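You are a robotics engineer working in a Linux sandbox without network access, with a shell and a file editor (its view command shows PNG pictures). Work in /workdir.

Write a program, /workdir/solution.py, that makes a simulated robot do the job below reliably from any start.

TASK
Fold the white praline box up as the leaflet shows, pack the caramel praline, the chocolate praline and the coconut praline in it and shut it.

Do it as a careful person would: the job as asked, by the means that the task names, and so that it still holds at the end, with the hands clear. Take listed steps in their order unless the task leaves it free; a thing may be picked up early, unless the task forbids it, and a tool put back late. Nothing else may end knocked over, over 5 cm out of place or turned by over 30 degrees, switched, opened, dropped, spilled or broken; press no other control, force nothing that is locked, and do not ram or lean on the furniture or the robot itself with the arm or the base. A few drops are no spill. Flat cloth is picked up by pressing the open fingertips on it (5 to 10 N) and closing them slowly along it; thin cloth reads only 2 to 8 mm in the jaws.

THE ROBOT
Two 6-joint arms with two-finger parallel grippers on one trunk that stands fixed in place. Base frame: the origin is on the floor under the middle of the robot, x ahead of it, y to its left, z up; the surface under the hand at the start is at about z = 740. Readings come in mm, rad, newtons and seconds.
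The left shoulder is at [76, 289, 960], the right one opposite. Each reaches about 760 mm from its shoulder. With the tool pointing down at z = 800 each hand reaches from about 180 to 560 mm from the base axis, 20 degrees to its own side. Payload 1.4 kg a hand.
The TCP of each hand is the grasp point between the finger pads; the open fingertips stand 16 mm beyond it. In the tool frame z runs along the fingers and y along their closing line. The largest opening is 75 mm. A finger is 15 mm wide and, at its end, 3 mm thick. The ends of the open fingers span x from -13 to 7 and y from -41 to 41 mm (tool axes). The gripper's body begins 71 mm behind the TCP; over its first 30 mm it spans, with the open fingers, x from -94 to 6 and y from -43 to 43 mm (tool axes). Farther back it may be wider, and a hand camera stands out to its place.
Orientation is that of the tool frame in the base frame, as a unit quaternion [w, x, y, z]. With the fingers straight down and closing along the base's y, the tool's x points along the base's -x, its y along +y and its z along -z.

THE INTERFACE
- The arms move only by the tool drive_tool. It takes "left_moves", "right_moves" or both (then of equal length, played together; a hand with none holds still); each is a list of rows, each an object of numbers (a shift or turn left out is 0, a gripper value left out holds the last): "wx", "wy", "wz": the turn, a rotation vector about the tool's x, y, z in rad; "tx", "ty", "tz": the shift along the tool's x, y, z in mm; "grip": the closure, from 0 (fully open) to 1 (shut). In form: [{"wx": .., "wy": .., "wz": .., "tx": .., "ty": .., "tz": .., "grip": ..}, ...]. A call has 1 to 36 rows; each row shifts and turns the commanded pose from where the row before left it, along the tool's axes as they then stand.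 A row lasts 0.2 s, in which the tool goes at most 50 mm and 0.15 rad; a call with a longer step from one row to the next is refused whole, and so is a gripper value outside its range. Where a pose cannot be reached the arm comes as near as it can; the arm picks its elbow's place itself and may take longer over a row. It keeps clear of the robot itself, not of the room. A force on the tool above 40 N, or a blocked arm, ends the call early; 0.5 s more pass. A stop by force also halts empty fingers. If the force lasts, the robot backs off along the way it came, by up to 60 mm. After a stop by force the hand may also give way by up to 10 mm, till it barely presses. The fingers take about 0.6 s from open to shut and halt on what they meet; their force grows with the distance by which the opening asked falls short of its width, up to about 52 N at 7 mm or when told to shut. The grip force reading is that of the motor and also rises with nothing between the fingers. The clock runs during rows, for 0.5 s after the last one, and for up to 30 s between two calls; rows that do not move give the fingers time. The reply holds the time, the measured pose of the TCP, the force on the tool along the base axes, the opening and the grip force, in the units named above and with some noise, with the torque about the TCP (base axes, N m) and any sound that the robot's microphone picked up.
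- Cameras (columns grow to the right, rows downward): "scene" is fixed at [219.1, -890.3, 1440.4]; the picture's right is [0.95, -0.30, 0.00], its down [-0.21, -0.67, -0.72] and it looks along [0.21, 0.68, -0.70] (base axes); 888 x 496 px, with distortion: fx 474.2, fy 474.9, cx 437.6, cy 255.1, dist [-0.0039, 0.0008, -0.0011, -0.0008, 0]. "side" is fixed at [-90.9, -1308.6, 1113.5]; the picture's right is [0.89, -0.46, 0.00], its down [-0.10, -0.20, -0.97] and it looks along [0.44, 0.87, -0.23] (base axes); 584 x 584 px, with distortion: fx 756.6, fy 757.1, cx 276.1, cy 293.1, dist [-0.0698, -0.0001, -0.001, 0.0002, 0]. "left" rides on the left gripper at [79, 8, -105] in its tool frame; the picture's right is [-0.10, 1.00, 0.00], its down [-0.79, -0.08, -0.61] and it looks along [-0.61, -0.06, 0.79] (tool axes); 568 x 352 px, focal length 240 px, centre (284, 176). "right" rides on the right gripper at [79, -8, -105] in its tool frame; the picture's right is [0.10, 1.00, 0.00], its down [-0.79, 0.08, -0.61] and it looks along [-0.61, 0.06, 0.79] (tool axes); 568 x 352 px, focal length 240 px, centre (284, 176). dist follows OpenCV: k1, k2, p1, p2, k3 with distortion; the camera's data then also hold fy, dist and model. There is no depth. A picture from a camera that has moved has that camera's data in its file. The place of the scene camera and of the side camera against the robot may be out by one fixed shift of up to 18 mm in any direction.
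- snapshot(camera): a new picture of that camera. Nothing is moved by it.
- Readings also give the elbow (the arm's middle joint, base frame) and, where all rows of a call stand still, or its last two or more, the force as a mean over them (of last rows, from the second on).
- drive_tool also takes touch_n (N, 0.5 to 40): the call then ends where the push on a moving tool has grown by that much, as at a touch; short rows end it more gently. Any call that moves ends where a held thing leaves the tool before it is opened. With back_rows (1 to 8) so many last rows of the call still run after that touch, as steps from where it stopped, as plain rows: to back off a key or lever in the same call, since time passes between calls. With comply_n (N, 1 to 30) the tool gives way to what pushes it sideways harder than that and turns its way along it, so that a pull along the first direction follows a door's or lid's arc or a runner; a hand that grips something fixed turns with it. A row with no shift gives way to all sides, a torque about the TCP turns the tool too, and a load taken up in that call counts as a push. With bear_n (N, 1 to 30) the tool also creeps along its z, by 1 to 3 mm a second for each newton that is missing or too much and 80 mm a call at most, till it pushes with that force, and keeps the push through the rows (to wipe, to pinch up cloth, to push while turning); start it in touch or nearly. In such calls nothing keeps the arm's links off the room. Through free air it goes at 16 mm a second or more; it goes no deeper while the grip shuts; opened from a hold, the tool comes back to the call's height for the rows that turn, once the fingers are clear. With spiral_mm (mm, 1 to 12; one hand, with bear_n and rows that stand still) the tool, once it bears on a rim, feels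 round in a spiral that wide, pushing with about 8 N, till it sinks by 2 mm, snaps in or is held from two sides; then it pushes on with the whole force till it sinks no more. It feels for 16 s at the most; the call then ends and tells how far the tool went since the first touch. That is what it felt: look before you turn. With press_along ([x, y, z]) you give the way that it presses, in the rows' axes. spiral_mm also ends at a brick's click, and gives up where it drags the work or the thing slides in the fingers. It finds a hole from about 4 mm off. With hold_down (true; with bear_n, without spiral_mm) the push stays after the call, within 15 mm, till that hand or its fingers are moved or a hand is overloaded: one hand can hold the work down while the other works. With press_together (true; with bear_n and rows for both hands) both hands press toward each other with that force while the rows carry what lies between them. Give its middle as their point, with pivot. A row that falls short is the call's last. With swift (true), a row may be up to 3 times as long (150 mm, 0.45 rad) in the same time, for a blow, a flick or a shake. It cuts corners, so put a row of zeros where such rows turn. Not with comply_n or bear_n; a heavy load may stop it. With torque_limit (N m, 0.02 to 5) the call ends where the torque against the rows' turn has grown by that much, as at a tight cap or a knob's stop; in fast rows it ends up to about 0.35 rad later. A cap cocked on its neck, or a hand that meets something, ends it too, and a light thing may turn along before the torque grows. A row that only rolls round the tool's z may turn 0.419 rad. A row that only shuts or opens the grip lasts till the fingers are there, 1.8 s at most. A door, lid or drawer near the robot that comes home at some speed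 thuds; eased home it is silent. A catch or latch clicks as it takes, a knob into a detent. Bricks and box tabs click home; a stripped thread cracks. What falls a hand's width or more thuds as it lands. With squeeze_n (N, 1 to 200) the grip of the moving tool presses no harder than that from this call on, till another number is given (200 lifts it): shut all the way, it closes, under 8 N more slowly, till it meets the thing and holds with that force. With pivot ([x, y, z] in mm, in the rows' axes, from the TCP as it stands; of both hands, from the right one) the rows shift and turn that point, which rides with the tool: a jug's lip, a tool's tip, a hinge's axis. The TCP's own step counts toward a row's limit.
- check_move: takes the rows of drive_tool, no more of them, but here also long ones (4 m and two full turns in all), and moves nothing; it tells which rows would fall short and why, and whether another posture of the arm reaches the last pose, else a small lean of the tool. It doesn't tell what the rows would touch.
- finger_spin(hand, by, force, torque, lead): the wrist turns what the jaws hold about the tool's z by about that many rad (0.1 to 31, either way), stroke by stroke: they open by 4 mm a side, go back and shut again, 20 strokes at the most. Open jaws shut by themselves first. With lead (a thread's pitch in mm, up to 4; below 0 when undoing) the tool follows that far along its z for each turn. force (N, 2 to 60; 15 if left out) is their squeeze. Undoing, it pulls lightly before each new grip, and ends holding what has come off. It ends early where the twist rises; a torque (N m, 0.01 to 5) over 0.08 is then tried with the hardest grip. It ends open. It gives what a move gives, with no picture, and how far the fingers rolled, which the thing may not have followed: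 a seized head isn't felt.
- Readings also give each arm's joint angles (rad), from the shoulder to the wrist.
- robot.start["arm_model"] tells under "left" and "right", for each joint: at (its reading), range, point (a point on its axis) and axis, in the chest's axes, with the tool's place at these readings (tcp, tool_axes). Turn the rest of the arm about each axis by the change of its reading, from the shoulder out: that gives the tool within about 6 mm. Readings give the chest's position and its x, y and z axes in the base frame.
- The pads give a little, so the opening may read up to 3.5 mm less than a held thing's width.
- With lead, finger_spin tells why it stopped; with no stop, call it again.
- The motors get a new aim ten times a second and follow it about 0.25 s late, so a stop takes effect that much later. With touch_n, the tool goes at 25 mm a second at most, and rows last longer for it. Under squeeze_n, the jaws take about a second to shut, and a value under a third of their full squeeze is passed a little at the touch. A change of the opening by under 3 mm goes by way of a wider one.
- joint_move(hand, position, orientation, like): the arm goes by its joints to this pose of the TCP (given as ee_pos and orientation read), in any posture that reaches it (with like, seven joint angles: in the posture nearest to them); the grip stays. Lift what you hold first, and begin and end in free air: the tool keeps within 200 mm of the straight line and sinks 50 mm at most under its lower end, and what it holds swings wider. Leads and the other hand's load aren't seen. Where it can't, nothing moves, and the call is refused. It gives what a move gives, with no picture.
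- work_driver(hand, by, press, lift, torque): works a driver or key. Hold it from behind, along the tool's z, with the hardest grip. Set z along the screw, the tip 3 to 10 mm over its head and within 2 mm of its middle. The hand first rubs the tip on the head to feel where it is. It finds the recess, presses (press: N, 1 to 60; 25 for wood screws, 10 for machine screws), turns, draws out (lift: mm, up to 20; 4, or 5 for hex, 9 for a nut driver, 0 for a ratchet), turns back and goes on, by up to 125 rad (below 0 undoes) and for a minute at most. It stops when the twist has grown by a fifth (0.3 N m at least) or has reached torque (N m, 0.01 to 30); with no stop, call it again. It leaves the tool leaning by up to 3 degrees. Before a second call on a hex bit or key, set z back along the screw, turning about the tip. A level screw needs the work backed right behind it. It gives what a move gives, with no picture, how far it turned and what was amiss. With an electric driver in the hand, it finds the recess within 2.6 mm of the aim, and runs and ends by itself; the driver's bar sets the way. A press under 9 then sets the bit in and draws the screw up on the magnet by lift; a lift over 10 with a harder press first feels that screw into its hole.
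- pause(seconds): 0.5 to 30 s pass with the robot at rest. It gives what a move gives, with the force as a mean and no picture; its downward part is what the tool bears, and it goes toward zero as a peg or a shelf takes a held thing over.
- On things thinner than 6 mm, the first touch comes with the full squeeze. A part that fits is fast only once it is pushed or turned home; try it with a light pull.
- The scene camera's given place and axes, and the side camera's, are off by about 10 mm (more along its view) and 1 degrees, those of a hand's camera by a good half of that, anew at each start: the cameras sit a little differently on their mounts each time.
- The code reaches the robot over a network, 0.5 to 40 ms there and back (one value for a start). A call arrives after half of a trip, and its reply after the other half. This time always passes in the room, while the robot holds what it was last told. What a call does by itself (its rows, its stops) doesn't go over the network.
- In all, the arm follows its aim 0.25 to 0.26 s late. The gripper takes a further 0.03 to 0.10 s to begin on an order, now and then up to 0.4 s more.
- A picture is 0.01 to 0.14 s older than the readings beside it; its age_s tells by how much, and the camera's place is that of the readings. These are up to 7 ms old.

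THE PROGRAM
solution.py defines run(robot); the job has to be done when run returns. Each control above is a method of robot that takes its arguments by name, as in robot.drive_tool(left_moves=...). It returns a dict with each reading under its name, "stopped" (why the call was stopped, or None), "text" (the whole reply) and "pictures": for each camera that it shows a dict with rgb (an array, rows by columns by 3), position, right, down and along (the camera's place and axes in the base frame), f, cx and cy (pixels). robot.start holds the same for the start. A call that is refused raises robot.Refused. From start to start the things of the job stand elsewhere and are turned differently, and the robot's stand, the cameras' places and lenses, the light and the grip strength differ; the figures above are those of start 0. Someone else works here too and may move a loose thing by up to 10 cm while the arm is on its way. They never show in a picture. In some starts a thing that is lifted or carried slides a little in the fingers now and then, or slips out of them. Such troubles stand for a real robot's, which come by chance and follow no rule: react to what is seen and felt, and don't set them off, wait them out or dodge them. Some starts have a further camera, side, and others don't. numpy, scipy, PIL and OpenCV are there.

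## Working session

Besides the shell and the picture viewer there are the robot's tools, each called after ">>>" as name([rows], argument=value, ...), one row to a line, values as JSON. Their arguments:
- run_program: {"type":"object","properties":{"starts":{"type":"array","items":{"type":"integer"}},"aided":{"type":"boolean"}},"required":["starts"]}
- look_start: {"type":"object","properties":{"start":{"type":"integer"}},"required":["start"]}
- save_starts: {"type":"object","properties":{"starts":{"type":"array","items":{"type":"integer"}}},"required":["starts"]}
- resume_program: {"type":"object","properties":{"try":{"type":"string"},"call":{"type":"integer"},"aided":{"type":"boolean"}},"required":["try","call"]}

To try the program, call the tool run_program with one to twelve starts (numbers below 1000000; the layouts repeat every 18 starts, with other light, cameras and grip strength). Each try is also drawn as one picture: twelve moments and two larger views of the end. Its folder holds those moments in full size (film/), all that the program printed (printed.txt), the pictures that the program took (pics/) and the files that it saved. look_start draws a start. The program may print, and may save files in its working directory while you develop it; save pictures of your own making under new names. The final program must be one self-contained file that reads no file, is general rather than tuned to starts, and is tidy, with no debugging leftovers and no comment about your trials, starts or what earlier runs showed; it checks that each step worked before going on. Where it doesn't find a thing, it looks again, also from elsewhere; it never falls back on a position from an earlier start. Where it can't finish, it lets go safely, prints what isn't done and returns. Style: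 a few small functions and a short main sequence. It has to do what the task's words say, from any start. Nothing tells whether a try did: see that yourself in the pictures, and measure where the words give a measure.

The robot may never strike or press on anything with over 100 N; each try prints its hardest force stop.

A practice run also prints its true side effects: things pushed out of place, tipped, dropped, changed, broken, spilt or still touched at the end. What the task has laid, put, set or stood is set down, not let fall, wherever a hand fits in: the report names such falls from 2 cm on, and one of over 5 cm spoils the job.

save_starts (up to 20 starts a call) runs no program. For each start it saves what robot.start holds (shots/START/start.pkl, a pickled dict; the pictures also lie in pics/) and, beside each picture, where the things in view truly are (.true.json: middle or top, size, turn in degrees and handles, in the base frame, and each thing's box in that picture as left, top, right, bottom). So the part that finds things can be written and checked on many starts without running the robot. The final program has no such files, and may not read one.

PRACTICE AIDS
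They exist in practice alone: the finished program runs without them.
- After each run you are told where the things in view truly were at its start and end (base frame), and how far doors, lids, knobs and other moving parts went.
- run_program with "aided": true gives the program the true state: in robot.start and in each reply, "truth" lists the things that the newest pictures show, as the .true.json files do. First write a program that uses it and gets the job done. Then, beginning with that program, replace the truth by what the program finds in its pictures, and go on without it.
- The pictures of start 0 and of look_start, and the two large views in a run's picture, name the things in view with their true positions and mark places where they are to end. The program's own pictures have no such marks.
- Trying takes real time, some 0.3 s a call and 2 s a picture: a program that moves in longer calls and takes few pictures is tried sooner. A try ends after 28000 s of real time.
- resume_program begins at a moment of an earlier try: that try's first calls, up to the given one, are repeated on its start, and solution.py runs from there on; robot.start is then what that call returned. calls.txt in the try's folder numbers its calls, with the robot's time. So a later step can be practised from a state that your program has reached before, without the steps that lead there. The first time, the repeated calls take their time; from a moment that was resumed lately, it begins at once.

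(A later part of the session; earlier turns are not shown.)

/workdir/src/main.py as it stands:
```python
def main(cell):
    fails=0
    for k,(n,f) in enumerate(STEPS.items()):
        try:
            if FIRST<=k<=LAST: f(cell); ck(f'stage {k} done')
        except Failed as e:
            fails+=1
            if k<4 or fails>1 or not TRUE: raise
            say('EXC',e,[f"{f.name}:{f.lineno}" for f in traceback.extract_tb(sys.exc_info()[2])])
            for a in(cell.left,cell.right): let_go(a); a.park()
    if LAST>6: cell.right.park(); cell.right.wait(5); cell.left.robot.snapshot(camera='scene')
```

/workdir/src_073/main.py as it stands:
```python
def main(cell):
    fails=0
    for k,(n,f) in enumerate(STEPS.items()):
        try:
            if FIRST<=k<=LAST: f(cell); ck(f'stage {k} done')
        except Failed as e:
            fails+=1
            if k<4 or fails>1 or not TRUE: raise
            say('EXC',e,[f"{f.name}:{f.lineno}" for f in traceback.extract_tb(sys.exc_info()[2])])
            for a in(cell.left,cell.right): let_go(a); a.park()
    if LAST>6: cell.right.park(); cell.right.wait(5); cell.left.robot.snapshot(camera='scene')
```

View /workdir/view/a.png

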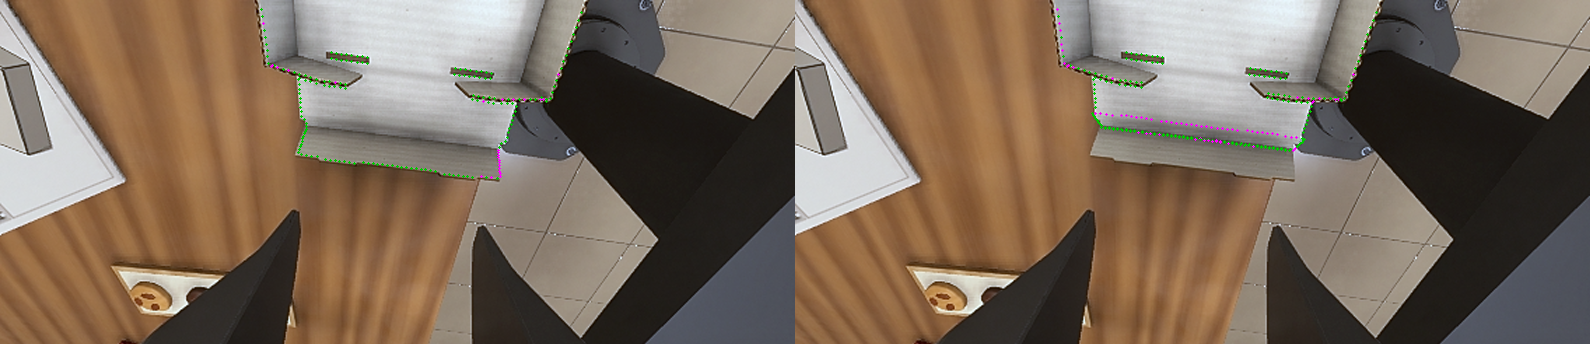

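```bash
cd /workdir/src; ls; wc -l p*.py dev.py main.py; cat p1_arm.py
```

```text
dev.py
e1.py
ed.py
ev.py
fake.py
fakes.sh
main.py
main_seq.py
mk.py
o.py
o.sh
out.sh
p1_arm.py
p2_box.py
p3_see.py
p3_truth.py
p4_task.py
pics.py
pr.py
scratch.py
seg.sh
syn.py
t1.py
t2.py
t3.py
vis.txt
vt.py
  300 p1_arm.py
  107 p2_box.py
  365 p3_see.py
   12 p3_truth.py
  516 p4_task.py
   23 pics.py
   16 pr.py
   87 dev.py
   11 main.py
 1437 total
"""Folds the praline box, packs the three pralines and shuts it.

Units are mm, degrees and newtons. A hand's pose is that of the point between its fingertips.
"""
import re
from collections import namedtuple
from contextlib import contextmanager
from itertools import product

import cv2
import numpy as np
from numpy.linalg import inv, norm
from scipy.optimize import least_squares
from scipy.spatial import ConvexHull
from scipy.spatial.transform import Rotation

TABLE = 740.0
UP = np.array([0, 0, 1.0])
DOWN = np.diag([1.0, -1.0, -1.0])


class Failed(Exception):
    """A move, a grip or a whole step of the job did not work."""


# ---------------------------------------------------------------- geometry

def cos(degrees):
    return np.cos(np.radians(degrees))


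def sin(degrees):
    return np.sin(np.radians(degrees))


def reach_out(*legs):
    """Where a chain of legs in a plane ends, each given by its length and direction."""
    return sum(length * np.array([cos(angle), sin(angle)]) for length, angle in legs)


def dot(a, b):
    return (a * b).sum(-1)


def unit(vectors):
    return vectors / (norm(vectors, axis=-1, keepdims=True) + 1e-9)


def rotation(vector):
    return cv2.Rodrigues(np.array(vector, float))[0]


def rotvec(matrix):
    return Rotation.from_matrix(matrix).as_rotvec()


def turn(x=0, y=0, z=0):
    return rotation(np.radians([x, y, z]))


def pose(point=(0, 0, 0), axes=np.eye(3)):
    frame = np.eye(4)
    frame[:3, :3], frame[:3, 3] = axes, point
    return frame


def carry(frame, points):
    return np.asarray(points, float) @ frame[:3, :3].T + frame[:3, 3]


def apart(a, b):
    """The shift and the rotation vector from pose a to pose b, in a's axes."""
    change = inv(a) @ b
    return change[:3, 3], rotvec(change[:3, :3])


def blend(a, b, share):
    shift, twist = apart(a, b)
    return a @ pose(shift * share, rotation(twist * share))


# ---------------------------------------------------------------- arms

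JOINTS = [0, 1, 3, 4, 5, 6]
FINGERTIP = pose([0, 0, 16])
SERVO = np.array([78, 78, 78, 13, 13, 13.0])             # N m/rad
FLEX = np.radians([0.05, 0.05, 0.12, 0.6, 0.6, 0.6])     # rad/(N m), not in the readings
LAG = np.array([6.5, 14, 12, 11, 19, 11]) / 1000         # rad lost to friction
PLAY = np.radians([0.15, 0, 0, 0.03, 0.14, 0.05])        # backlash behind the readings
NO_FORCE = np.zeros(3)
HAND_CORNERS = [*product((-90, 0), (-50, 50), (-105, -165, -235)), (95, 0, -125)]

Step = namedtuple("Step", "pose gap force", defaults=[None, NO_FORCE])


class Arm:
    """One soft arm, commanded in true fingertip poses and pushing forces."""

    trunk_front = 176

    def __init__(self, robot, name):
        self.robot, self.name, self.reply, self.clicks, self.other = robot, name, robot.start, 0, None
        model = robot.start["arm_model"][name]
        chest = pose(robot.start["chest position"], np.transpose(robot.start["chest axes"]))
        self.zero, self.limits = np.array(model["at"])[JOINTS], np.array(model["range"])[JOINTS]
        self.points = carry(chest, model["point"])[JOINTS]
        self.axes = [chest[:3, :3] @ axis / norm(axis) for axis in np.array(model["axis"])[JOINTS]]
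        self.tool = chest @ pose(model["tcp"], rotation(rotvec(np.transpose(model["tool_axes"])))) @ FINGERTIP
        self.base, self.offsets, self.slack = np.eye(4), np.zeros(6), np.zeros(6)
        self.command = self.chain(self.joints())[0]
        self.gap, self.asked, self.squeeze = self.opening(), self.opening(), None
        self.aim, self.force, self.lead = self.command, NO_FORCE, np.zeros(6)

    def joints(self):
        return np.array(self.reply[self.name + "_joint angles"])[JOINTS]

    def opening(self):
        return self.reply[self.name + "_opening"]

    def chain(self, joints):
        """The hand's pose, and a point and the axis of each joint."""
        frame, points, axes = np.eye(4), [], []
        for point, axis, angle in zip(self.points, self.axes, joints - self.zero):
            points.append(carry(frame, point))
            axes.append(frame[:3, :3] @ axis)
            spin = rotation(axis * angle)
            frame = frame @ pose(point - spin @ point, spin)
        return frame @ self.tool, np.array(points), np.array(axes)

    def solve(self, goal, joints=None):
        """True joint angles for a true pose, and how far they are from their limits (below 0: no reach)."""
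        goal, joints = inv(self.base) @ goal, np.array(self.zero if joints is None else joints)
        for _ in range(40):
            hand, points, axes = self.chain(joints)
            error = np.r_[(goal[:3, 3] - hand[:3, 3]) / 300, rotvec(goal[:3, :3] @ hand[:3, :3].T)]
            if abs(error).max() < 2e-4:
                joints[5] = (joints[5] + np.pi) % (2 * np.pi) - np.pi
                low, high = self.limits.T + self.offsets
                return joints, min(*(joints - low), *(high - joints), joints[2] - 0.25)
            slope = np.hstack([np.cross(axes, hand[:3, 3] - points) / 300, axes])
            change = np.linalg.solve(slope @ slope.T + 1e-4 * np.eye(6), slope @ error)
            joints += change * min(1, 0.4 / abs(change).max())
            joints[2] = np.clip(joints[2], 0.25, 3.1)
        return joints, -1

    def reaches(self, goal, margin=0.05):
        joints, room = self.solve(goal)
        x, _, z = carry(self.chain(joints - self.offsets)[0], HAND_CORNERS).T
        return room > margin and not any((x < self.trunk_front) & (z > 835) & (z < 925))

    def sag(self, joints):
        """How far the arm's weight bends each joint beyond its reading."""
        hand, points, axes = self.chain(joints)
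        centres = [*(points[1:4] + points[2:5]) / 2, points[4], carry(hand, [-37, 0, -145])]
        torque = np.zeros(6)
        for count, (centre, kg) in enumerate(zip(centres, (1.47, 0.98, 0.47, 0.4, 0.95)), 2):
            torque[:count] -= np.cross(axes[:count], centre - points[:count])[:, 2] * kg * 0.00981
        return FLEX * torque

    def true_pose(self, joints):
        return self.base @ self.chain(joints + self.offsets + self.sag(joints))[0]

    def now(self):
        return self.true_pose(self.joints())

    def order(self, joints, force=NO_FORCE, side=0.0):
        """The pose to command so that the joints come to these true angles while the hand pushes."""
        hand, points, axes = self.chain(joints)
        torque = np.cross(axes, carry(hand, [0, side, 0]) - points) @ force / 1000
        return self.chain(joints - self.offsets - self.sag(joints) + self.lead + torque * (1 / SERVO + FLEX / 2))[0]

    def travel(self, goal, gap=None):
        """Goes through free air by the joints."""
        joints, margin = self.solve(goal)
        if margin < 0:
            raise Failed(f"the {self.name} hand cannot reach {goal[:3, 3].round()}")
        change = joints - self.offsets - self.sag(joints) - self.joints()
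        self.lead, self.slack = np.clip(change, -LAG, LAG), PLAY * np.tanh(change / 0.03)
        command = self.order(joints)
        tcp = command @ inv(FINGERTIP)
        try:
            self.reply = self.robot.joint_move(
                hand=self.name, position=tcp[:3, 3].tolist(), like=np.insert(joints, 2, 0).tolist(),
                orientation=np.roll(Rotation.from_matrix(tcp[:3, :3]).as_quat(), 1).tolist())
            self.command, self.aim, self.force = command, goal, NO_FORCE
        except self.robot.Refused:
            way = np.linspace(self.solve(self.aim, self.joints())[0], joints, 8)
            self.move([Step(self.base @ self.chain(angles)[0]) for angles in way], 200, 38)
        if gap is not None and abs(gap - self.gap) > 3:
            self.move([Step(goal, gap)])
        self.settle()

    def settle(self):
        """In free air: takes the pose where friction has left the arm as the start of the next move."""
        wanted = self.solve(self.aim, self.joints())[0]
        self.aim = self.now()
        self.lead += wanted - self.solve(self.aim, wanted)[0]

    def move(self, steps, speed=120, spin=28, finger=0):
        """Follows the steps with one fingertip (finger -1 or 1) or their middle (0). A step with a gap ends a hold."""
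        last = Step(self.aim @ pose([0, finger * self.gap / 2, 0]), self.gap, self.force)
        joints, plan = self.solve(self.aim, self.joints())[0], []
        for step in steps:
            jaws_move = step.gap is not None
            step = step if jaws_move else step._replace(gap=last.gap)
            shift, twist = apart(last.pose, step.pose)
            seconds = max(norm(shift) / speed, np.degrees(norm(twist)) / spin,
                          abs(step.gap - last.gap) / (2 * speed), norm(step.force - last.force) / 20)
            for share in np.linspace(0, 1, int(seconds / 0.2 + 2))[1:]:
                gap = last.gap + (step.gap - last.gap) * share
                aim = blend(last.pose, step.pose, share) @ pose([0, -finger * gap / 2, 0])
                before, (joints, margin) = joints, self.solve(aim, joints)
                if margin < 0:
                    raise Failed(f"the {self.name} hand cannot reach {aim[:3, 3].round()}")
                plan.append((aim, joints, joints - before, gap, last.force + (step.force - last.force) * share,
                             jaws_move and not 0 < (1 - share) * abs(step.gap - last.gap) <= 3.1))
            last = step
        orders, squeeze = [], self.squeeze
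        for self.aim, joints, change, self.gap, self.force, jaws_move in plan:
            self.lead, grip = np.clip(self.lead + 5 * change, -LAG, LAG), {}
            if jaws_move and abs(self.gap - self.asked) > 3.1:
                self.asked, self.squeeze = np.clip(self.gap, 0, 75), None
                grip = {"grip": float(1 - self.asked / 75)}
            orders.append((self.order(joints, self.force, finger * self.gap / 2), grip))
        self.drive(orders, squeeze)

    def row_toward(self, command):
        """The next row on the way to a command, and whether it gets there."""
        start = self.command @ inv(FINGERTIP)
        shift, twist = apart(start, command @ inv(FINGERTIP))
        count = int(max(norm(shift) / 48, norm(twist) / 0.14)) + 1
        self.command = start @ pose(shift / count, rotation(twist / count)) @ FINGERTIP
        return dict(zip(("tx", "ty", "tz", "wx", "wy", "wz"), (np.r_[shift, twist] / count).round(7).tolist())), count == 1

    def drive(self, orders, squeeze):
        """Sends the orders. Card that only brushes out from between the fingers stops a call, but not the move."""
        while orders:
            rows, left = [], []
            while orders and len(rows) < 36:
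                row, there = self.row_toward(orders[0][0])
                rows.append(row | orders[0][1])
                left.append(orders)
                orders = orders[there:]
            self.take(self.robot.drive_tool(**{self.name + "_moves": rows}, squeeze_n=squeeze or 200))
            if self.reply["stopped"]:
                self.other.press_again(self.reply)
            stop = self.reply["stopped"] or ("out of reach" if "out of reach" in self.reply["text"] else "")
            if stop:
                self.command = self.chain(self.joints())[0]
                self.trunk_front += 3 * ("robot's body" in self.reply["text"])
                if "left the tool" in stop and not (self.squeeze and f"({self.name} hand)" in stop):
                    orders = left[min(int(re.search(r"\d+", stop + " 36")[0]), len(left)) - 1]
                    continue
                self.aim, self.gap, self.force, self.lead, orders = self.now(), self.opening(), NO_FORCE, np.zeros(6), []
                if "left the tool" not in stop:
                    raise Failed(f"the {self.name} arm: {stop}")
        if self.squeeze:
            self.gap = self.opening()

    def press_again(self, reply):
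        """A stop of the other arm takes the push off this one too."""
        self.reply = reply
        self.command = self.chain(self.joints())[0]
        if self.force[2] < -5 and "left the tool" in reply["stopped"]:
            self.move([Step(self.aim, None, self.force)])

    def take(self, reply):
        self.reply, self.clicks = reply, self.clicks + reply["text"].count("click")

    def shut(self, squeeze=200, finger=0):
        """Squeezes the jaws while one finger, or their middle, stays in place. Gives the width held."""
        before, self.squeeze, self.asked = self.gap, squeeze, 0
        self.drive([(self.command, {"grip": 1.0})] + [(self.command, {})] * 4, squeeze)
        self.aim = self.aim @ pose([0, finger * (before - self.gap) / 2, 0])
        return self.gap

    def wait(self, seconds):
        self.take(self.robot.pause(seconds=seconds))

    def withdraw(self, height=110, gap=None):
        """Draws the fingers back to this height over the table, leaning where the reach asks for it."""
        rise = max(TABLE + height - self.aim[2, 3], 0)
        first = pose([0, 0, min(rise, 45)]) @ self.aim
        self.move([Step(self.leaning(first), gap), Step(self.leaning(pose([0, 0, rise]) @ self.aim))])

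    def leaning(self, goal, margin=0.05):
        """The pose itself, or else the least lean of it toward the shoulder that is in reach."""
        out = goal[:2, 3] - self.points[0, :2]
        for lean in range(0, 50, 4):
            leant = pose(goal[:3, 3], turn(*np.array([out[1], -out[0]]) * lean / norm(out)) @ goal[:3, :3])
            if self.solve(leant)[1] > margin:
                return leant
        raise Failed(f"the {self.name} hand cannot reach {goal[:3, 3].round()}")

    def approach(self, goal, gap, height=110):
        """Travels to above the pose and comes down to it."""
        self.travel(self.leaning(pose([0, 0, max(TABLE + height - goal[2, 3], 20)]) @ goal))
        self.move([Step(self.leaning(goal, 0.01), gap)])
        self.settle()
```

```bash
cd /workdir/src; cat p4_task.py
```

```text
# ---------------------------------------------------------------- folding

class Section:
    """The upright plane across a crease in which a hand works, its jaws closing across the crease.

    x runs outward from the crease and z up from it; roll leans the hand inward.
    """

    def __init__(self, hinge, outer, lean=0):
        self.hinge, self.outer, self.lean = hinge, outer, lean
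        self.axes = turn(x=lean) @ turn(z=90 * outer) @ DOWN

    def shifted(self, x, z):
        return Section(self.hinge @ pose([x, 0, z]), self.outer, self.lean)

    def at(self, x, z, roll, gap=None, down=0, inward=0):
        force = self.hinge[:3, :3] @ turn(x=self.lean / 3) @ [-inward, 0, -down]
        return Step(self.hinge @ pose([x, 0, z], turn(y=-roll) @ self.axes), gap, force)

    def place(self, arm, finger=0):
        return carry(inv(self.hinge) @ arm.now(), [0, finger * arm.opening() / 2, 0])[[0, 2]]

    def roll_limit(self, arm, rolls):
        reached = rolls[0]
        for roll in rolls[1:]:
            if not arm.reaches(self.at(*((32, 45) if roll < 10 else (-20 * sin(roll), 15)), roll).pose, 0.04):
                break
            reached = roll
        return reached


Stance = namedtuple("Stance", "merit section least_roll most_roll")


def stance_for(arm, box, name):
    """The way to stand over a crease that leaves the hand the most roll. From the inner wall it rolls in between the ears."""
    stances = []
    for lean, along, outer in [(0, 28, 1)] if name == "inner wall" else product((0, -10, 10), (0, -25, 25, -50, 50), (-1, 1)):
        section, awkward = Section(box.hinge(name) @ pose([0, along, 0]), outer, lean), abs(along) / 20 + abs(lean) / 2
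        if all(stance.merit < -awkward for stance in stances):
            least, most = section.roll_limit(arm, range(8, -17, -4)), section.roll_limit(arm, range(18, 49, 3))
            stances.append(Stance(min(most - 45, most / 2 - 24) - 3 * max(least + 12, 0) - awkward, section, least, most))
    return max(stances, key=lambda stance: stance.merit)


def prise(arm, section, width, angle, top):
    """Pins the card at a flat flap's crease, squeezes the flap's edge and rolls it up off the table."""
    inner, width = -section.outer, width * cos(angle + 4)
    arm.approach(section.at(width / 2, 12 + angle, -3).pose, width + 14, 75)
    arm.move([section.at(-7, 0.5, -3), section.at(-7, 0.5, -3, down=10), section.at(-7, 0.5, -3.2, None, 21, 4.5),
              section.at(0, 0.5, -3.8, width - 2, 21, 4.5)], 22, finger=inner)
    on_outer_finger = -section.hinge[:3, 1] @ arm.reply[arm.name + "_moment"]
    arm.move([section.at(0, 0.5, np.clip(1.8 * on_outer_finger - 3.4, -3.7, -2.3), None, 21, 4.5)], finger=inner)
    if arm.shut(16, inner) < width - 6:
        raise Failed("the flap's edge is not held")
    arm.move([section.at(1, 1.5, roll, None, min(21, 26 - roll / 4), 5 - roll / 5) for roll in (20, top)], spin=15, finger=inner)
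    arm.wait(3)
    arm.move([section.at(1, 1.5, top - 8, arm.gap + 4, 2), section.at(1, 10, top - 14),
              section.at(-2, 24, top - 22, width + 14), section.at(-2, 80, 5)], 70, finger=inner)


def take_flap(arm, section, width, angle, least_roll):
    """Slips one finger under a raised flap and shuts, which stands it up between the pads.

    Gives how far the fingertips are from the crease.
    """
    roll = max(least_roll, angle - 90)
    across, along = np.array([cos(roll), sin(roll)]), np.array([-sin(roll), cos(roll)])
    flap = np.array([cos(angle), sin(angle)])
    for radius in range(14, int(width)):
        inner = radius * flap + [0, 2]
        gap = (width * flap - inner) @ across
        if (inner + gap * across)[1] > 0.5:
            break
    middle, depth = inner + gap / 2 * across, (width * flap - inner) @ along
    arm.approach(section.at(*middle + (depth + 12) * along, roll).pose, gap + 16, 75)
    arm.move([section.at(*middle, roll)], 50)
    arm.move([section.at(*middle, roll, gap, 2), section.at(*(width - depth) * along, roll, 0, 6)], 25)
    if not 1 < arm.shut() < 12:
        raise Failed("the flap is not between the fingers")
    return np.clip(section.place(arm)[1] / cos(roll), 10, width - 5)


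def bend_flap(arm, section, radius, roll):
    """Leans a held flap inward and lets it go."""
    arm.move([section.at(-radius * sin(angle), radius * cos(angle), angle, down=9) for angle in np.linspace(0, roll, 4)])
    arm.wait(4)
    arm.move([section.at(0, radius, 0, down=3), section.at(0, radius, 0, 60)])
    arm.withdraw(75)


def press_over(arm, section, width, angle, fold):
    """Pins the card inside an upright flap with one finger and presses the flap over with the other."""
    def pressing(fold, radius):
        x, z = radius * cos(fold) - pin, radius * sin(fold)
        roll = np.degrees(np.arctan2(z, x))
        return section.at(pin, 2, roll, np.hypot(x, z), min(7.2 / sin(roll), 19))

    pin, inner = max(-58, width * cos(angle) - 70), -section.outer
    top = next((roll for roll in range(36, 24, -3) if arm.reaches(section.at(pin + 18, 8, roll + 4).pose)), 24)
    arm.approach(section.at(pin + 43, 55, 0).pose, 75, 75)
    arm.move([section.at(pin + 5, 36, 0), section.at(pin, 12, 0)], 50, finger=inner)
    arm.settle()
    arm.move([section.at(pin, 2, 0), section.at(pin, 2, 2, down=14)], 30, finger=inner)
    steps = [pressing(*place) for place in zip(np.linspace(90 + top, fold, 4), np.linspace(1, 0.94, 4) * -pin * sin(top))]
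    arm.move(steps, 10, 12, inner)
    arm.wait(6)
    arm.move([section.at(pin, 2, 25, 50, 12), section.at(pin, 2, 10, 72, 6), section.at(pin, 2, 10)], 15, finger=inner)
    arm.move([section.at(-15, 70, 3)])


@contextmanager
def recovering(arm, gap=0):
    """Lets go and draws back if the enclosed moves fail, so that they can be tried again."""
    try:
        yield
    except Failed as trouble:
        print("Trying again:", trouble)
        let_go(arm, gap)


def let_go(arm, gap=0, height=95):
    """Opens the jaws a little, or to this gap, and lifts the hand; by the joints if a straight lift is stopped."""
    try:
        arm.move([Step(arm.aim, np.clip(arm.opening() + 14, gap, 75))])
        arm.withdraw(height)
    except Failed:
        arm.travel(arm.leaning(pose(max(TABLE + height - arm.aim[2, 3], 30) * UP) @ arm.aim, 0.15))


def angles_below(cell, name, least, tries, place):
    """Yields a crease's angle for as long as it is seen to be too small. Keeps the box at its place meanwhile."""
    shift_box(cell, place)
    while (angle := cell.look(cell.right, name)[name]) < least:
        if (tries := tries - 1) < 0:
            raise Failed(f"the {name} stays at {angle:.0f} degrees")
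        if lies_at(cell.box, place, 30):
            yield max(angle, 0)
        else:
            shift_box(cell, place)


def fold_flap(cell, name, least, wanted, place):
    """Folds a flap that lies on the table far over, so that it springs back to the wanted angle."""
    arm, width, over = cell.right, PANELS[name].width, (wanted + 3) / 0.6
    for angle in angles_below(cell, name, least, 14, place):
        _, section, least_roll, most_roll = stance_for(arm, cell.box, name)
        with recovering(arm):
            if angle < 29 + 0.4 * least_roll:
                prise(arm, section, width, angle, min(most_roll, 42))
                cell.box[name] += 13
            elif angle < 64 or name == "inner wall":
                bend_flap(arm, section, take_flap(arm, section, width, angle, least_roll), min(over - 90, most_roll))
                cell.box[name], over = min(wanted, 78), over + 4 * (wanted < 64)
            else:
                press_over(arm, section, width, angle, np.clip(over, 150, 172))
                cell.box[name], over = wanted, over + 4


def shift_box(cell, goal, within=14):
    """Slides the box over the table by a raised side. A side that springs back pushes the box off the fingers."""
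    arm, box = cell.right, cell.box
    for tried in range(6):
        side = "near side" if box["near side"] > 20 and (box["far side"] < 20 or box["x"] > 465) else "far side"
        if lies_at(box, goal, within) and not tried or lies_at(cell.look(arm, *[side][:int(box[side] < 70)]), goal, 11 + 2 * tried):
            return
        _, section, least, _ = stance_for(arm, box, side)
        with recovering(arm):
            radius = take_flap(arm, section, PANELS[side].width, box[side], least)
            held, beyond = (section.at(out, radius + 1, 0).pose for out in (0, 25 * cos(np.clip(box[side], 46, 90))))
            arm.move([Step(held), Step(arm.leaning(goal.frame() @ inv(box.frame()) @ beyond, 0.01))], 80, 20)
            arm.move([Step(arm.aim, 44)], 60)
            box.update({key: goal[key] for key in PLACE}, **{side: max(box[side], 45)})
            arm.withdraw(85)
    raise Failed("the box does not slide")


def on_box(box, point, heading, lean):
    """A hand's pose at a point of the box, with its camera and its lean toward the heading."""
    return box.frame() @ pose(point, turn(z=heading) @ turn(y=lean) @ DOWN)


@contextmanager
def held_down(arm, spot, gap, newtons):
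    arm.approach(pose(15 * UP) @ spot, gap, 85)
    arm.move([Step(spot), Step(spot, force=newtons * (spot[:3, 2] - 2 * UP) / 3)], 50)
    yield
    lift_off(arm)


def lift_off(arm):
    if arm.aim[2, 3] < TABLE + 80:
        arm.move([Step(arm.aim)])
        arm.withdraw(90)


def twist_ear(arm, box, name, folded):
    """Takes an ear from above and twists it round its upright crease."""
    panel = PANELS[name]
    end, side = np.sign(panel.hinge)
    corner = box.frame() @ pose([*panel.hinge, 29], turn(z=panel.heading))
    axes = turn(y=-22) @ turn(z=180) @ DOWN if side > 0 else DOWN

    def holding(angle):
        return corner @ pose(axes=turn(z=-end * side * angle)) @ pose([40, 0, 0], axes)

    first = next((angle for angle in range(int(box[name]), folded, 3) if arm.reaches(holding(angle), 0.08)), 90)
    start = pose(carry(box.frame(name) @ CREASES[name], [40, 28 * end * side, 0]), holding(first)[:3, :3])
    arm.approach(pose(34 * UP) @ start, 36, 75)
    arm.move([Step(start), Step(holding(first), 3)], 60)
    if not 1 < arm.shut() < 7:
        raise Failed(f"the {name} is not between the fingers")
    arm.move([Step(holding(angle)) for angle in np.linspace(first, folded, 10)], spin=38)
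    arm.wait(5)
    arm.move([Step(holding(angle)) for angle in np.linspace(folded, 90, 4)], spin=38)
    arm.move([Step(arm.aim, 30)])
    arm.withdraw(85)


def fold_sides(cell):
    """A flap is prised up with its crease on the table, so the box is shifted to suit each."""
    easier = max(("far side", "near side"), key=lambda side: stance_for(cell.right, cell.box, side).merit)
    fold_flap(cell, easier, 23, 28, cell.box)
    place = cell.free_place(WORK_X - 5, WORK_Y, 70)
    shift_box(cell, place)
    cell.right.park()
    cell.calibrate(cell.left, [(cell.box["x"] + x, cell.box["y"] + y, *rest) for x, y, *rest in LEFT_STANDS])
    cell.left.park()
    ck("calibrated")
    fold_flap(cell, "far side", 76, 81, place)
    ck("far side")
    fold_flap(cell, "near side", 76, 81, cell.free_place(np.clip(cell.edge + 110, WORK_X, 440), WORK_Y))


def fold_ears(cell):
    """The left hand holds the blank down while the right turns the ears in."""
    left, right, box = cell.left, cell.right, cell.box
    place = cell.free_place(np.clip(cell.edge + 85, WORK_X, 420), WORK_Y)
    for name in ("far front ear", "far back ear", "near front ear", "near back ear"):
        other_side = -np.sign(PANELS[name].hinge[1])
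        for _ in angles_below(cell, name, 76, 5, place):
            right.park()
            with recovering(left), held_down(left, box, [182, 64 * other_side, CARD], 5 + 25 * other_side, 35, 10, 11):
                with recovering(right):
                    twist_ear(right, box, name, 150)
                    box[name] = 87
                right.park()
            left.park()


# the front wall's angle, and the outer fingertip's radius on it, its distance from it and its push
RAISE = [(15, 46, 7, 2.3), (30, 45, 4, 2.9), (45, 44, 2, 3.4), (62, 43, 1.5, 3.6), (77, 42, 1.5, 3.6), (90, 42, 1.5, 3.6)]
# the inner fingertip's place, the hand's roll, the gap, the force down and the share of the push that the wall still needs
ROLL_DOWN = [(-37, 77, -42, 52, 0, 1), (-37, 57, -21, 41.5, 2, 0.8), (-36, 45, -6, 38, 10, 0.5),
             (-32, 35, -2, 34, 12, 0.2), (-23, 28, 2, 26, 12, 0), (-9, 22, 0, 12, 9, 0)]
LOCKED_SQUARE = dict.fromkeys(("front wall", "wall top", "inner wall", "near side", "far side", "near front ear", "far front ear"), 90)


def front_section(box):
    return Section(box.hinge("front wall") @ pose([0, 48, 0]), 1, -28)


def lift_front(arm, section, box):
    """Lifts the front wall a little by the inner wall, so that a finger gets under it."""
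    def holding(wall, roll, *rest):
        return section.at(*reach_out((56.8, wall), (radius, 90 + roll)), roll, *rest)

    crease = section.shifted(*reach_out((56.8, box["front wall"])))
    radius = take_flap(arm, crease, PANELS["inner wall"].width, box["front wall"] + box["inner wall"], -16)
    arm.move([holding(15, 0, None, -2), holding(40, 19, None, -2)], 40)
    arm.wait(2)
    arm.move([holding(20, 6), holding(20, 6, 30), section.at(50, 95, 0)], 70)
    box["front wall"] = 16


def raise_front(arm, section, angle):
    """The outer finger pushes the front wall up till it stands square. Gives the push that this takes."""
    def behind(wall, radius, off, push=0):
        return section.at(*np.maximum(reach_out((radius, wall), (off, wall - 90)), 0.5), -45, None, -push * cos(wall), push * sin(wall))

    start = behind(angle, 47, np.interp(angle, (15, 45), (16, 13)))
    arm.approach(start.pose @ pose([0, -37, -64]), 75, 125)
    arm.move([Step(start.pose @ pose([0, 4, -4]))], 60, finger=1)
    arm.move([behind(*place) for place in RAISE if place[0] >= min(angle, 90)], 30, finger=1)
    *square, push = RAISE[-1]
    while (lag := section.place(arm, 1)[0] - 1.5) > 1.5 and push < 7:
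        push += min(0.3 + 0.12 * lag, 1.5)
        arm.move([behind(*square, push)], finger=1)
    return push


def roll_down(arm, section, push):
    """The inner finger rolls the inner wall down, slowly, since it must draw the sides upright by their ears."""
    steps = [section.at(*place, share * push) for *place, share in ROLL_DOWN]
    arm.move(steps[:2], 25, finger=-1)
    arm.move(steps[2:], 3, finger=-1)
    if not 6 < arm.shut(30) < 24:
        raise Failed("the double wall is not between the fingers")


def press_home(left, right, box):
    """The right hand presses on top of the pinched double wall till the tabs click into their slots."""
    lift_off(right)
    behind = on_box(box, [-45, -50, 90], 30, -26)
    right.travel(behind)
    with held_down(right, on_box(box, [107, -50, 47], 30, -26), 0, 29):
        for squeeze in (5, 10, 5, 10, 5):
            if left.clicks + right.clicks < 2:
                left.move([Step(left.aim, left.gap + 3.5)])
                left.shut(squeeze)
        left.move([Step(left.aim, 62, -2 * UP)])
        right.wait(5)
    right.travel(behind)
    left.withdraw(100)


def fold_front(cell):
    """With its top creased, the left hand folds the front wall up and over while the right holds the base down."""
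    left, right, box = cell.left, cell.right, cell.box
    fold_flap(cell, "inner wall", 66, 82, Box(box))
    place, left.clicks, right.clicks = cell.free_place(np.clip(cell.edge + 80, WORK_X, 420), BOTH_HANDS_Y, 30), 0, 0
    ck("inner wall creased")
    for _ in range(2):
        shift_box(cell, place, 25)
        with recovering(right), held_down(right, on_box(box, [-40, 6, CARD], 180, 33), 30, 17), recovering(left, 62):
            if cell.look(left, "front wall")["front wall"] < 10:
                lift_front(left, front_section(box), box)
                if cell.look(left, "front wall")["front wall"] < 10:
                    raise Failed("the front wall lies too low for a finger")
            section = front_section(box)
            push, box["front wall"] = raise_front(left, section, box["front wall"]), 52
            roll_down(left, section, push)
            box["wall top"] = 35
            ck("rolled")
            press_home(left, right, box)
        left.park()
        if left.clicks + right.clicks:
            box.update(LOCKED_SQUARE)
            if cell.look(right, "front wall")["front wall"] > 80:
                return box.update(LOCKED_SQUARE)
    raise Failed("the inner wall's tabs do not click home")


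def fold_lid_flaps(cell):
    """The tuck flap is left short of square, so that it will press on the front wall and hold the lid."""
    fold_flap(cell, "far wing", 89, 95, cell.free_place(WORK_X, BOTH_HANDS_Y, 50))
    ck("far wing")
    fold_flap(cell, "near wing", 89, 95, cell.free_place(np.clip(cell.edge + 105, WORK_X, 440), BOTH_HANDS_Y))
    ck("near wing")
    fold_flap(cell, "tuck flap", 50, 55, cell.free_place(np.clip(cell.edge + 80, WORK_X, 420), BOTH_HANDS_Y, 30))


# ---------------------------------------------------------------- packing

SPOTS = {"caramel": (-33, 36), "chocolate": (40, -36), "coconut": (42, 38)}
CARRY_HEIGHT = TABLE + 75


def grip_pose(arm, point, least_lean, others):
    """A pose for a praline at this point, and its lean. The jaws stay level and clear of the other pralines."""
    out = point - arm.points[0]
    for lean in range(least_lean, 60, 3):
        grips = [pose(point, turn(z=np.degrees(np.arctan2(out[1], out[0])) + swing) @ turn(y=-lean) @ turn(z=180) @ DOWN)
                 for swing in (0, 15, -15, 30, -30, 45, -45)]
        grips = [grip for grip in grips if arm.reaches(grip, 0.03) and arm.reaches(drawn_back(grip), 0.03)]
        if grips:
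            return max(grips, key=lambda grip: min([55] + [norm(carry(grip, [0, y, 0]) - other)
                                                          for y in (-40, 40) for other in others])), lean
    raise Failed(f"the {arm.name} hand cannot reach {point.round()}")


def drawn_back(grip):
    rise = CARRY_HEIGHT - grip[2, 3]
    return pose([*-0.6 * rise * grip[:2, 2], rise]) @ grip


def check_held(arm, name):
    if not 38 < arm.opening() < 60:
        raise Failed(f"the {name} praline is not in the fingers")


def transfer(cell, name, target):
    """Picks a praline up and sets it down at the target. A steeply leaning hand sees too little for a last look."""
    arm, point = cell.left, cell.pralines[name]
    others = [other for key, other in cell.pralines.items() if key != name]
    in_box = abs(carry(inv(cell.box.frame()), point)[:2]).max() < 95
    low = np.r_[point[:2], target[2] if in_box else point[2] - 3.5]
    grip, lean = grip_pose(arm, low, grip_pose(arm, target, 0, others)[1], others)
    place, _ = grip_pose(arm, target, min(lean, 24), others)
    arm.travel(drawn_back(grip), 75)
    if lean < 28 and norm(arm.view().pralines().get(name, point) - point) > 12:
        raise Failed(f"the {name} praline has been moved")
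    arm.move([Step(pose(20 * UP) @ grip), Step(grip), Step(grip, 60)], 70)
    arm.shut(12)
    for steps, speed in (([pose(20 * UP) @ grip, drawn_back(grip)], 70), ([drawn_back(place)], 150), ([pose(20 * UP) @ place, place], 60)):
        check_held(arm, name)
        arm.move([Step(step) for step in steps], speed)
    arm.move([Step(place, force=-2 * UP)])
    arm.move([Step(place, 66), Step(pose(20 * UP) @ place), Step(drawn_back(place))], 70)
    cell.pralines[name] = target
    arm.withdraw(120)


def pack(cell):
    cell.right.park()
    for name, spot in SPOTS.items():
        target, tries = carry(cell.look(cell.left).frame(), [*spot, CARD + 4]), 6
        while norm((cell.find(name) - target)[:2]) > 25:
            if (tries := tries - 1) < 0:
                raise Failed(f"the {name} praline is not in the box")
            with recovering(cell.left):
                transfer(cell, name, target)


# ---------------------------------------------------------------- shutting

# the lid's angle, the fingertip's radius on it and the hand's roll
PUSH_OVER = [(10, 160, -25), (20, 145, -25), (30, 130, -28), (40, 115, -31), (50, 105, -34), (60, 100, -37), (68, 100, -40)]


def on_lid(wall, lid, radius, off=0):
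    """A point by the lid's outer face, in the back wall's section."""
    return reach_out((50, wall), (radius, wall + lid), (off, wall + lid - 90))


def back_up(arm, box):
    """Sets the fingertips against the front wall, so that the box cannot slide away."""
    front = Section(box.hinge("front wall"), 1)
    arm.approach(front.at(22, 34, -40).pose, 0, 110)
    arm.move([front.at(5, 28, -40)], 40)


def lift_lid(arm, box):
    """Raises the lid by its tuck flap, so that it stays off the table."""
    def holding(angle):
        short = np.interp(angle, (0, 30), (0, 28))
        return section.at(*on_lid(angle, 0, 192.5 + radius * sin(short), -radius * cos(short)), angle - short)

    section, flap = Section(box.hinge("back wall"), -1, 24), Box(box, **{"back wall": 0, "lid": 0}).hinge("tuck flap")
    flap[:3, 3] = box.hinge("tuck flap")[:3, 3]
    flap[2, 3] = max(flap[2, 3], TABLE + 3.5)
    radius = take_flap(arm, Section(flap, -1, 24), PANELS["tuck flap"].width, box["tuck flap"], -12) + 2
    angles = [angle for angle in range(0, 85, 4) if angle < 60 or arm.reaches(holding(angle).pose)]
    arm.move([holding(angle) for angle in angles])
    arm.wait(4)
    arm.move([holding(angle) for angle in angles[::-1] if angle >= 32])
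    arm.move([Step(arm.aim, 60), Step(arm.leaning(arm.aim @ pose([0, 0, -45])))])


def swing_lid(arm, box):
    """Pushes the raised lid over from behind till its wings are between the sides."""
    section, wall, lid = Section(box.hinge("back wall"), -1, 14), box["back wall"], box["lid"]
    if wall + lid < 80:
        corner = on_lid(wall, lid, 194)
        arm.travel(arm.leaning(section.at(*corner + [50, 80], -10).pose), 0)
        arm.move([section.at(*corner + [35, -25], -25)])
        arm.move([section.at(*on_lid(angle, lid, 194) + [-6, -25], -25) for angle in np.linspace(wall, 88 - lid, 8)], 80)
    else:
        arm.travel(arm.leaning(section.at(*on_lid(wall, lid, 130, 60), -30).pose), 0)
    arm.move([section.at(*on_lid(90, angle, radius, 3), roll) for angle, radius, roll in PUSH_OVER
              if angle >= min(wall + lid - 90, 68)], 70)


def tuck_in(left, right, box):
    """One left finger holds the lid down while the other folds the tuck flap in behind the front wall."""
    front, back = Section(box.hinge("front wall"), 1), Section(box.hinge("back wall"), -1, 14)

    def touches(rise, tuck=90):
        return [[-205, 50] + reach_out((192.5, rise), (length, angle), (2, angle + 90)) for length, angle in ((-17, rise), (28, rise - tuck))]

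    def fork(rise, tuck, push=0):
        on_top, on_flap = touches(rise, tuck)
        x, z = on_flap - on_top
        return front.at(*on_top, np.degrees(np.arctan2(z, x)), np.hypot(x, z), 0, push)

    free = np.clip(box["tuck flap"], 45, 70)
    left.move([front.at(50, 40, -40), front.at(50, 120, -30), Step(left.leaning(front.at(-15, 160, -21).pose), 42)])
    left.move([fork(17, free)], 50, finger=-1)
    right.move([back.at(-85, 120, -40), back.at(25, 85, -35), back.at(18, 36, -30)])
    right.move([back.at(4, 36, -30, inward=1.5)], 30)
    left.move([fork(17, tuck, push) for tuck, push in zip(np.linspace(free, 104, 4), (2, 3, 4, 4))], 20, 15, -1)
    left.move([fork(9, 100, 4)], 25, 15, -1)
    ck("tucked")
    left.move([front.at(*touches(8)[0], -25), front.at(*touches(4)[0], -20, down=1)], 25, finger=-1)
    left.move([front.at(-30, 85, -22), front.at(-40, 75, -22, 0)], 60)
    left.move([front.at(-40, 52, -22, down=2), front.at(-40, 49, -22, down=7)], 25)
    left.wait(6)
    left.move([front.at(-40, 52, -22), front.at(-30, 90, -25)], 60)
    right.move([back.at(30, 45, -30), back.at(50, 110, -20)])


def shut_lid(cell):
    left, right, box = cell.left, cell.right, cell.box
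    for _ in range(6):
        left.park()
        cell.look(right, "back wall", "lid")
        raised = box["back wall"] + box["lid"]
        if raised > 174:
            return
        with recovering(left), recovering(right):
            back_up(left, box)
            if raised < 16:
                lift_lid(right, cell.look(right, "tuck flap"))
                ck("lid lifted")
            else:
                swing_lid(right, box)
                tuck_in(left, right, box)
                box.update({"back wall": 90, "lid": 90})
        let_go(left, height=120)
    raise Failed("the lid does not stay shut")


STEPS = {"find the blank": Cell.survey, "fold the sides up": fold_sides, "turn the ears in": fold_ears,
         "fold and lock the front wall": fold_front, "fold the lid's wings and tuck flap": fold_lid_flaps,
         "pack the pralines": pack, "shut the lid": shut_lid}
```

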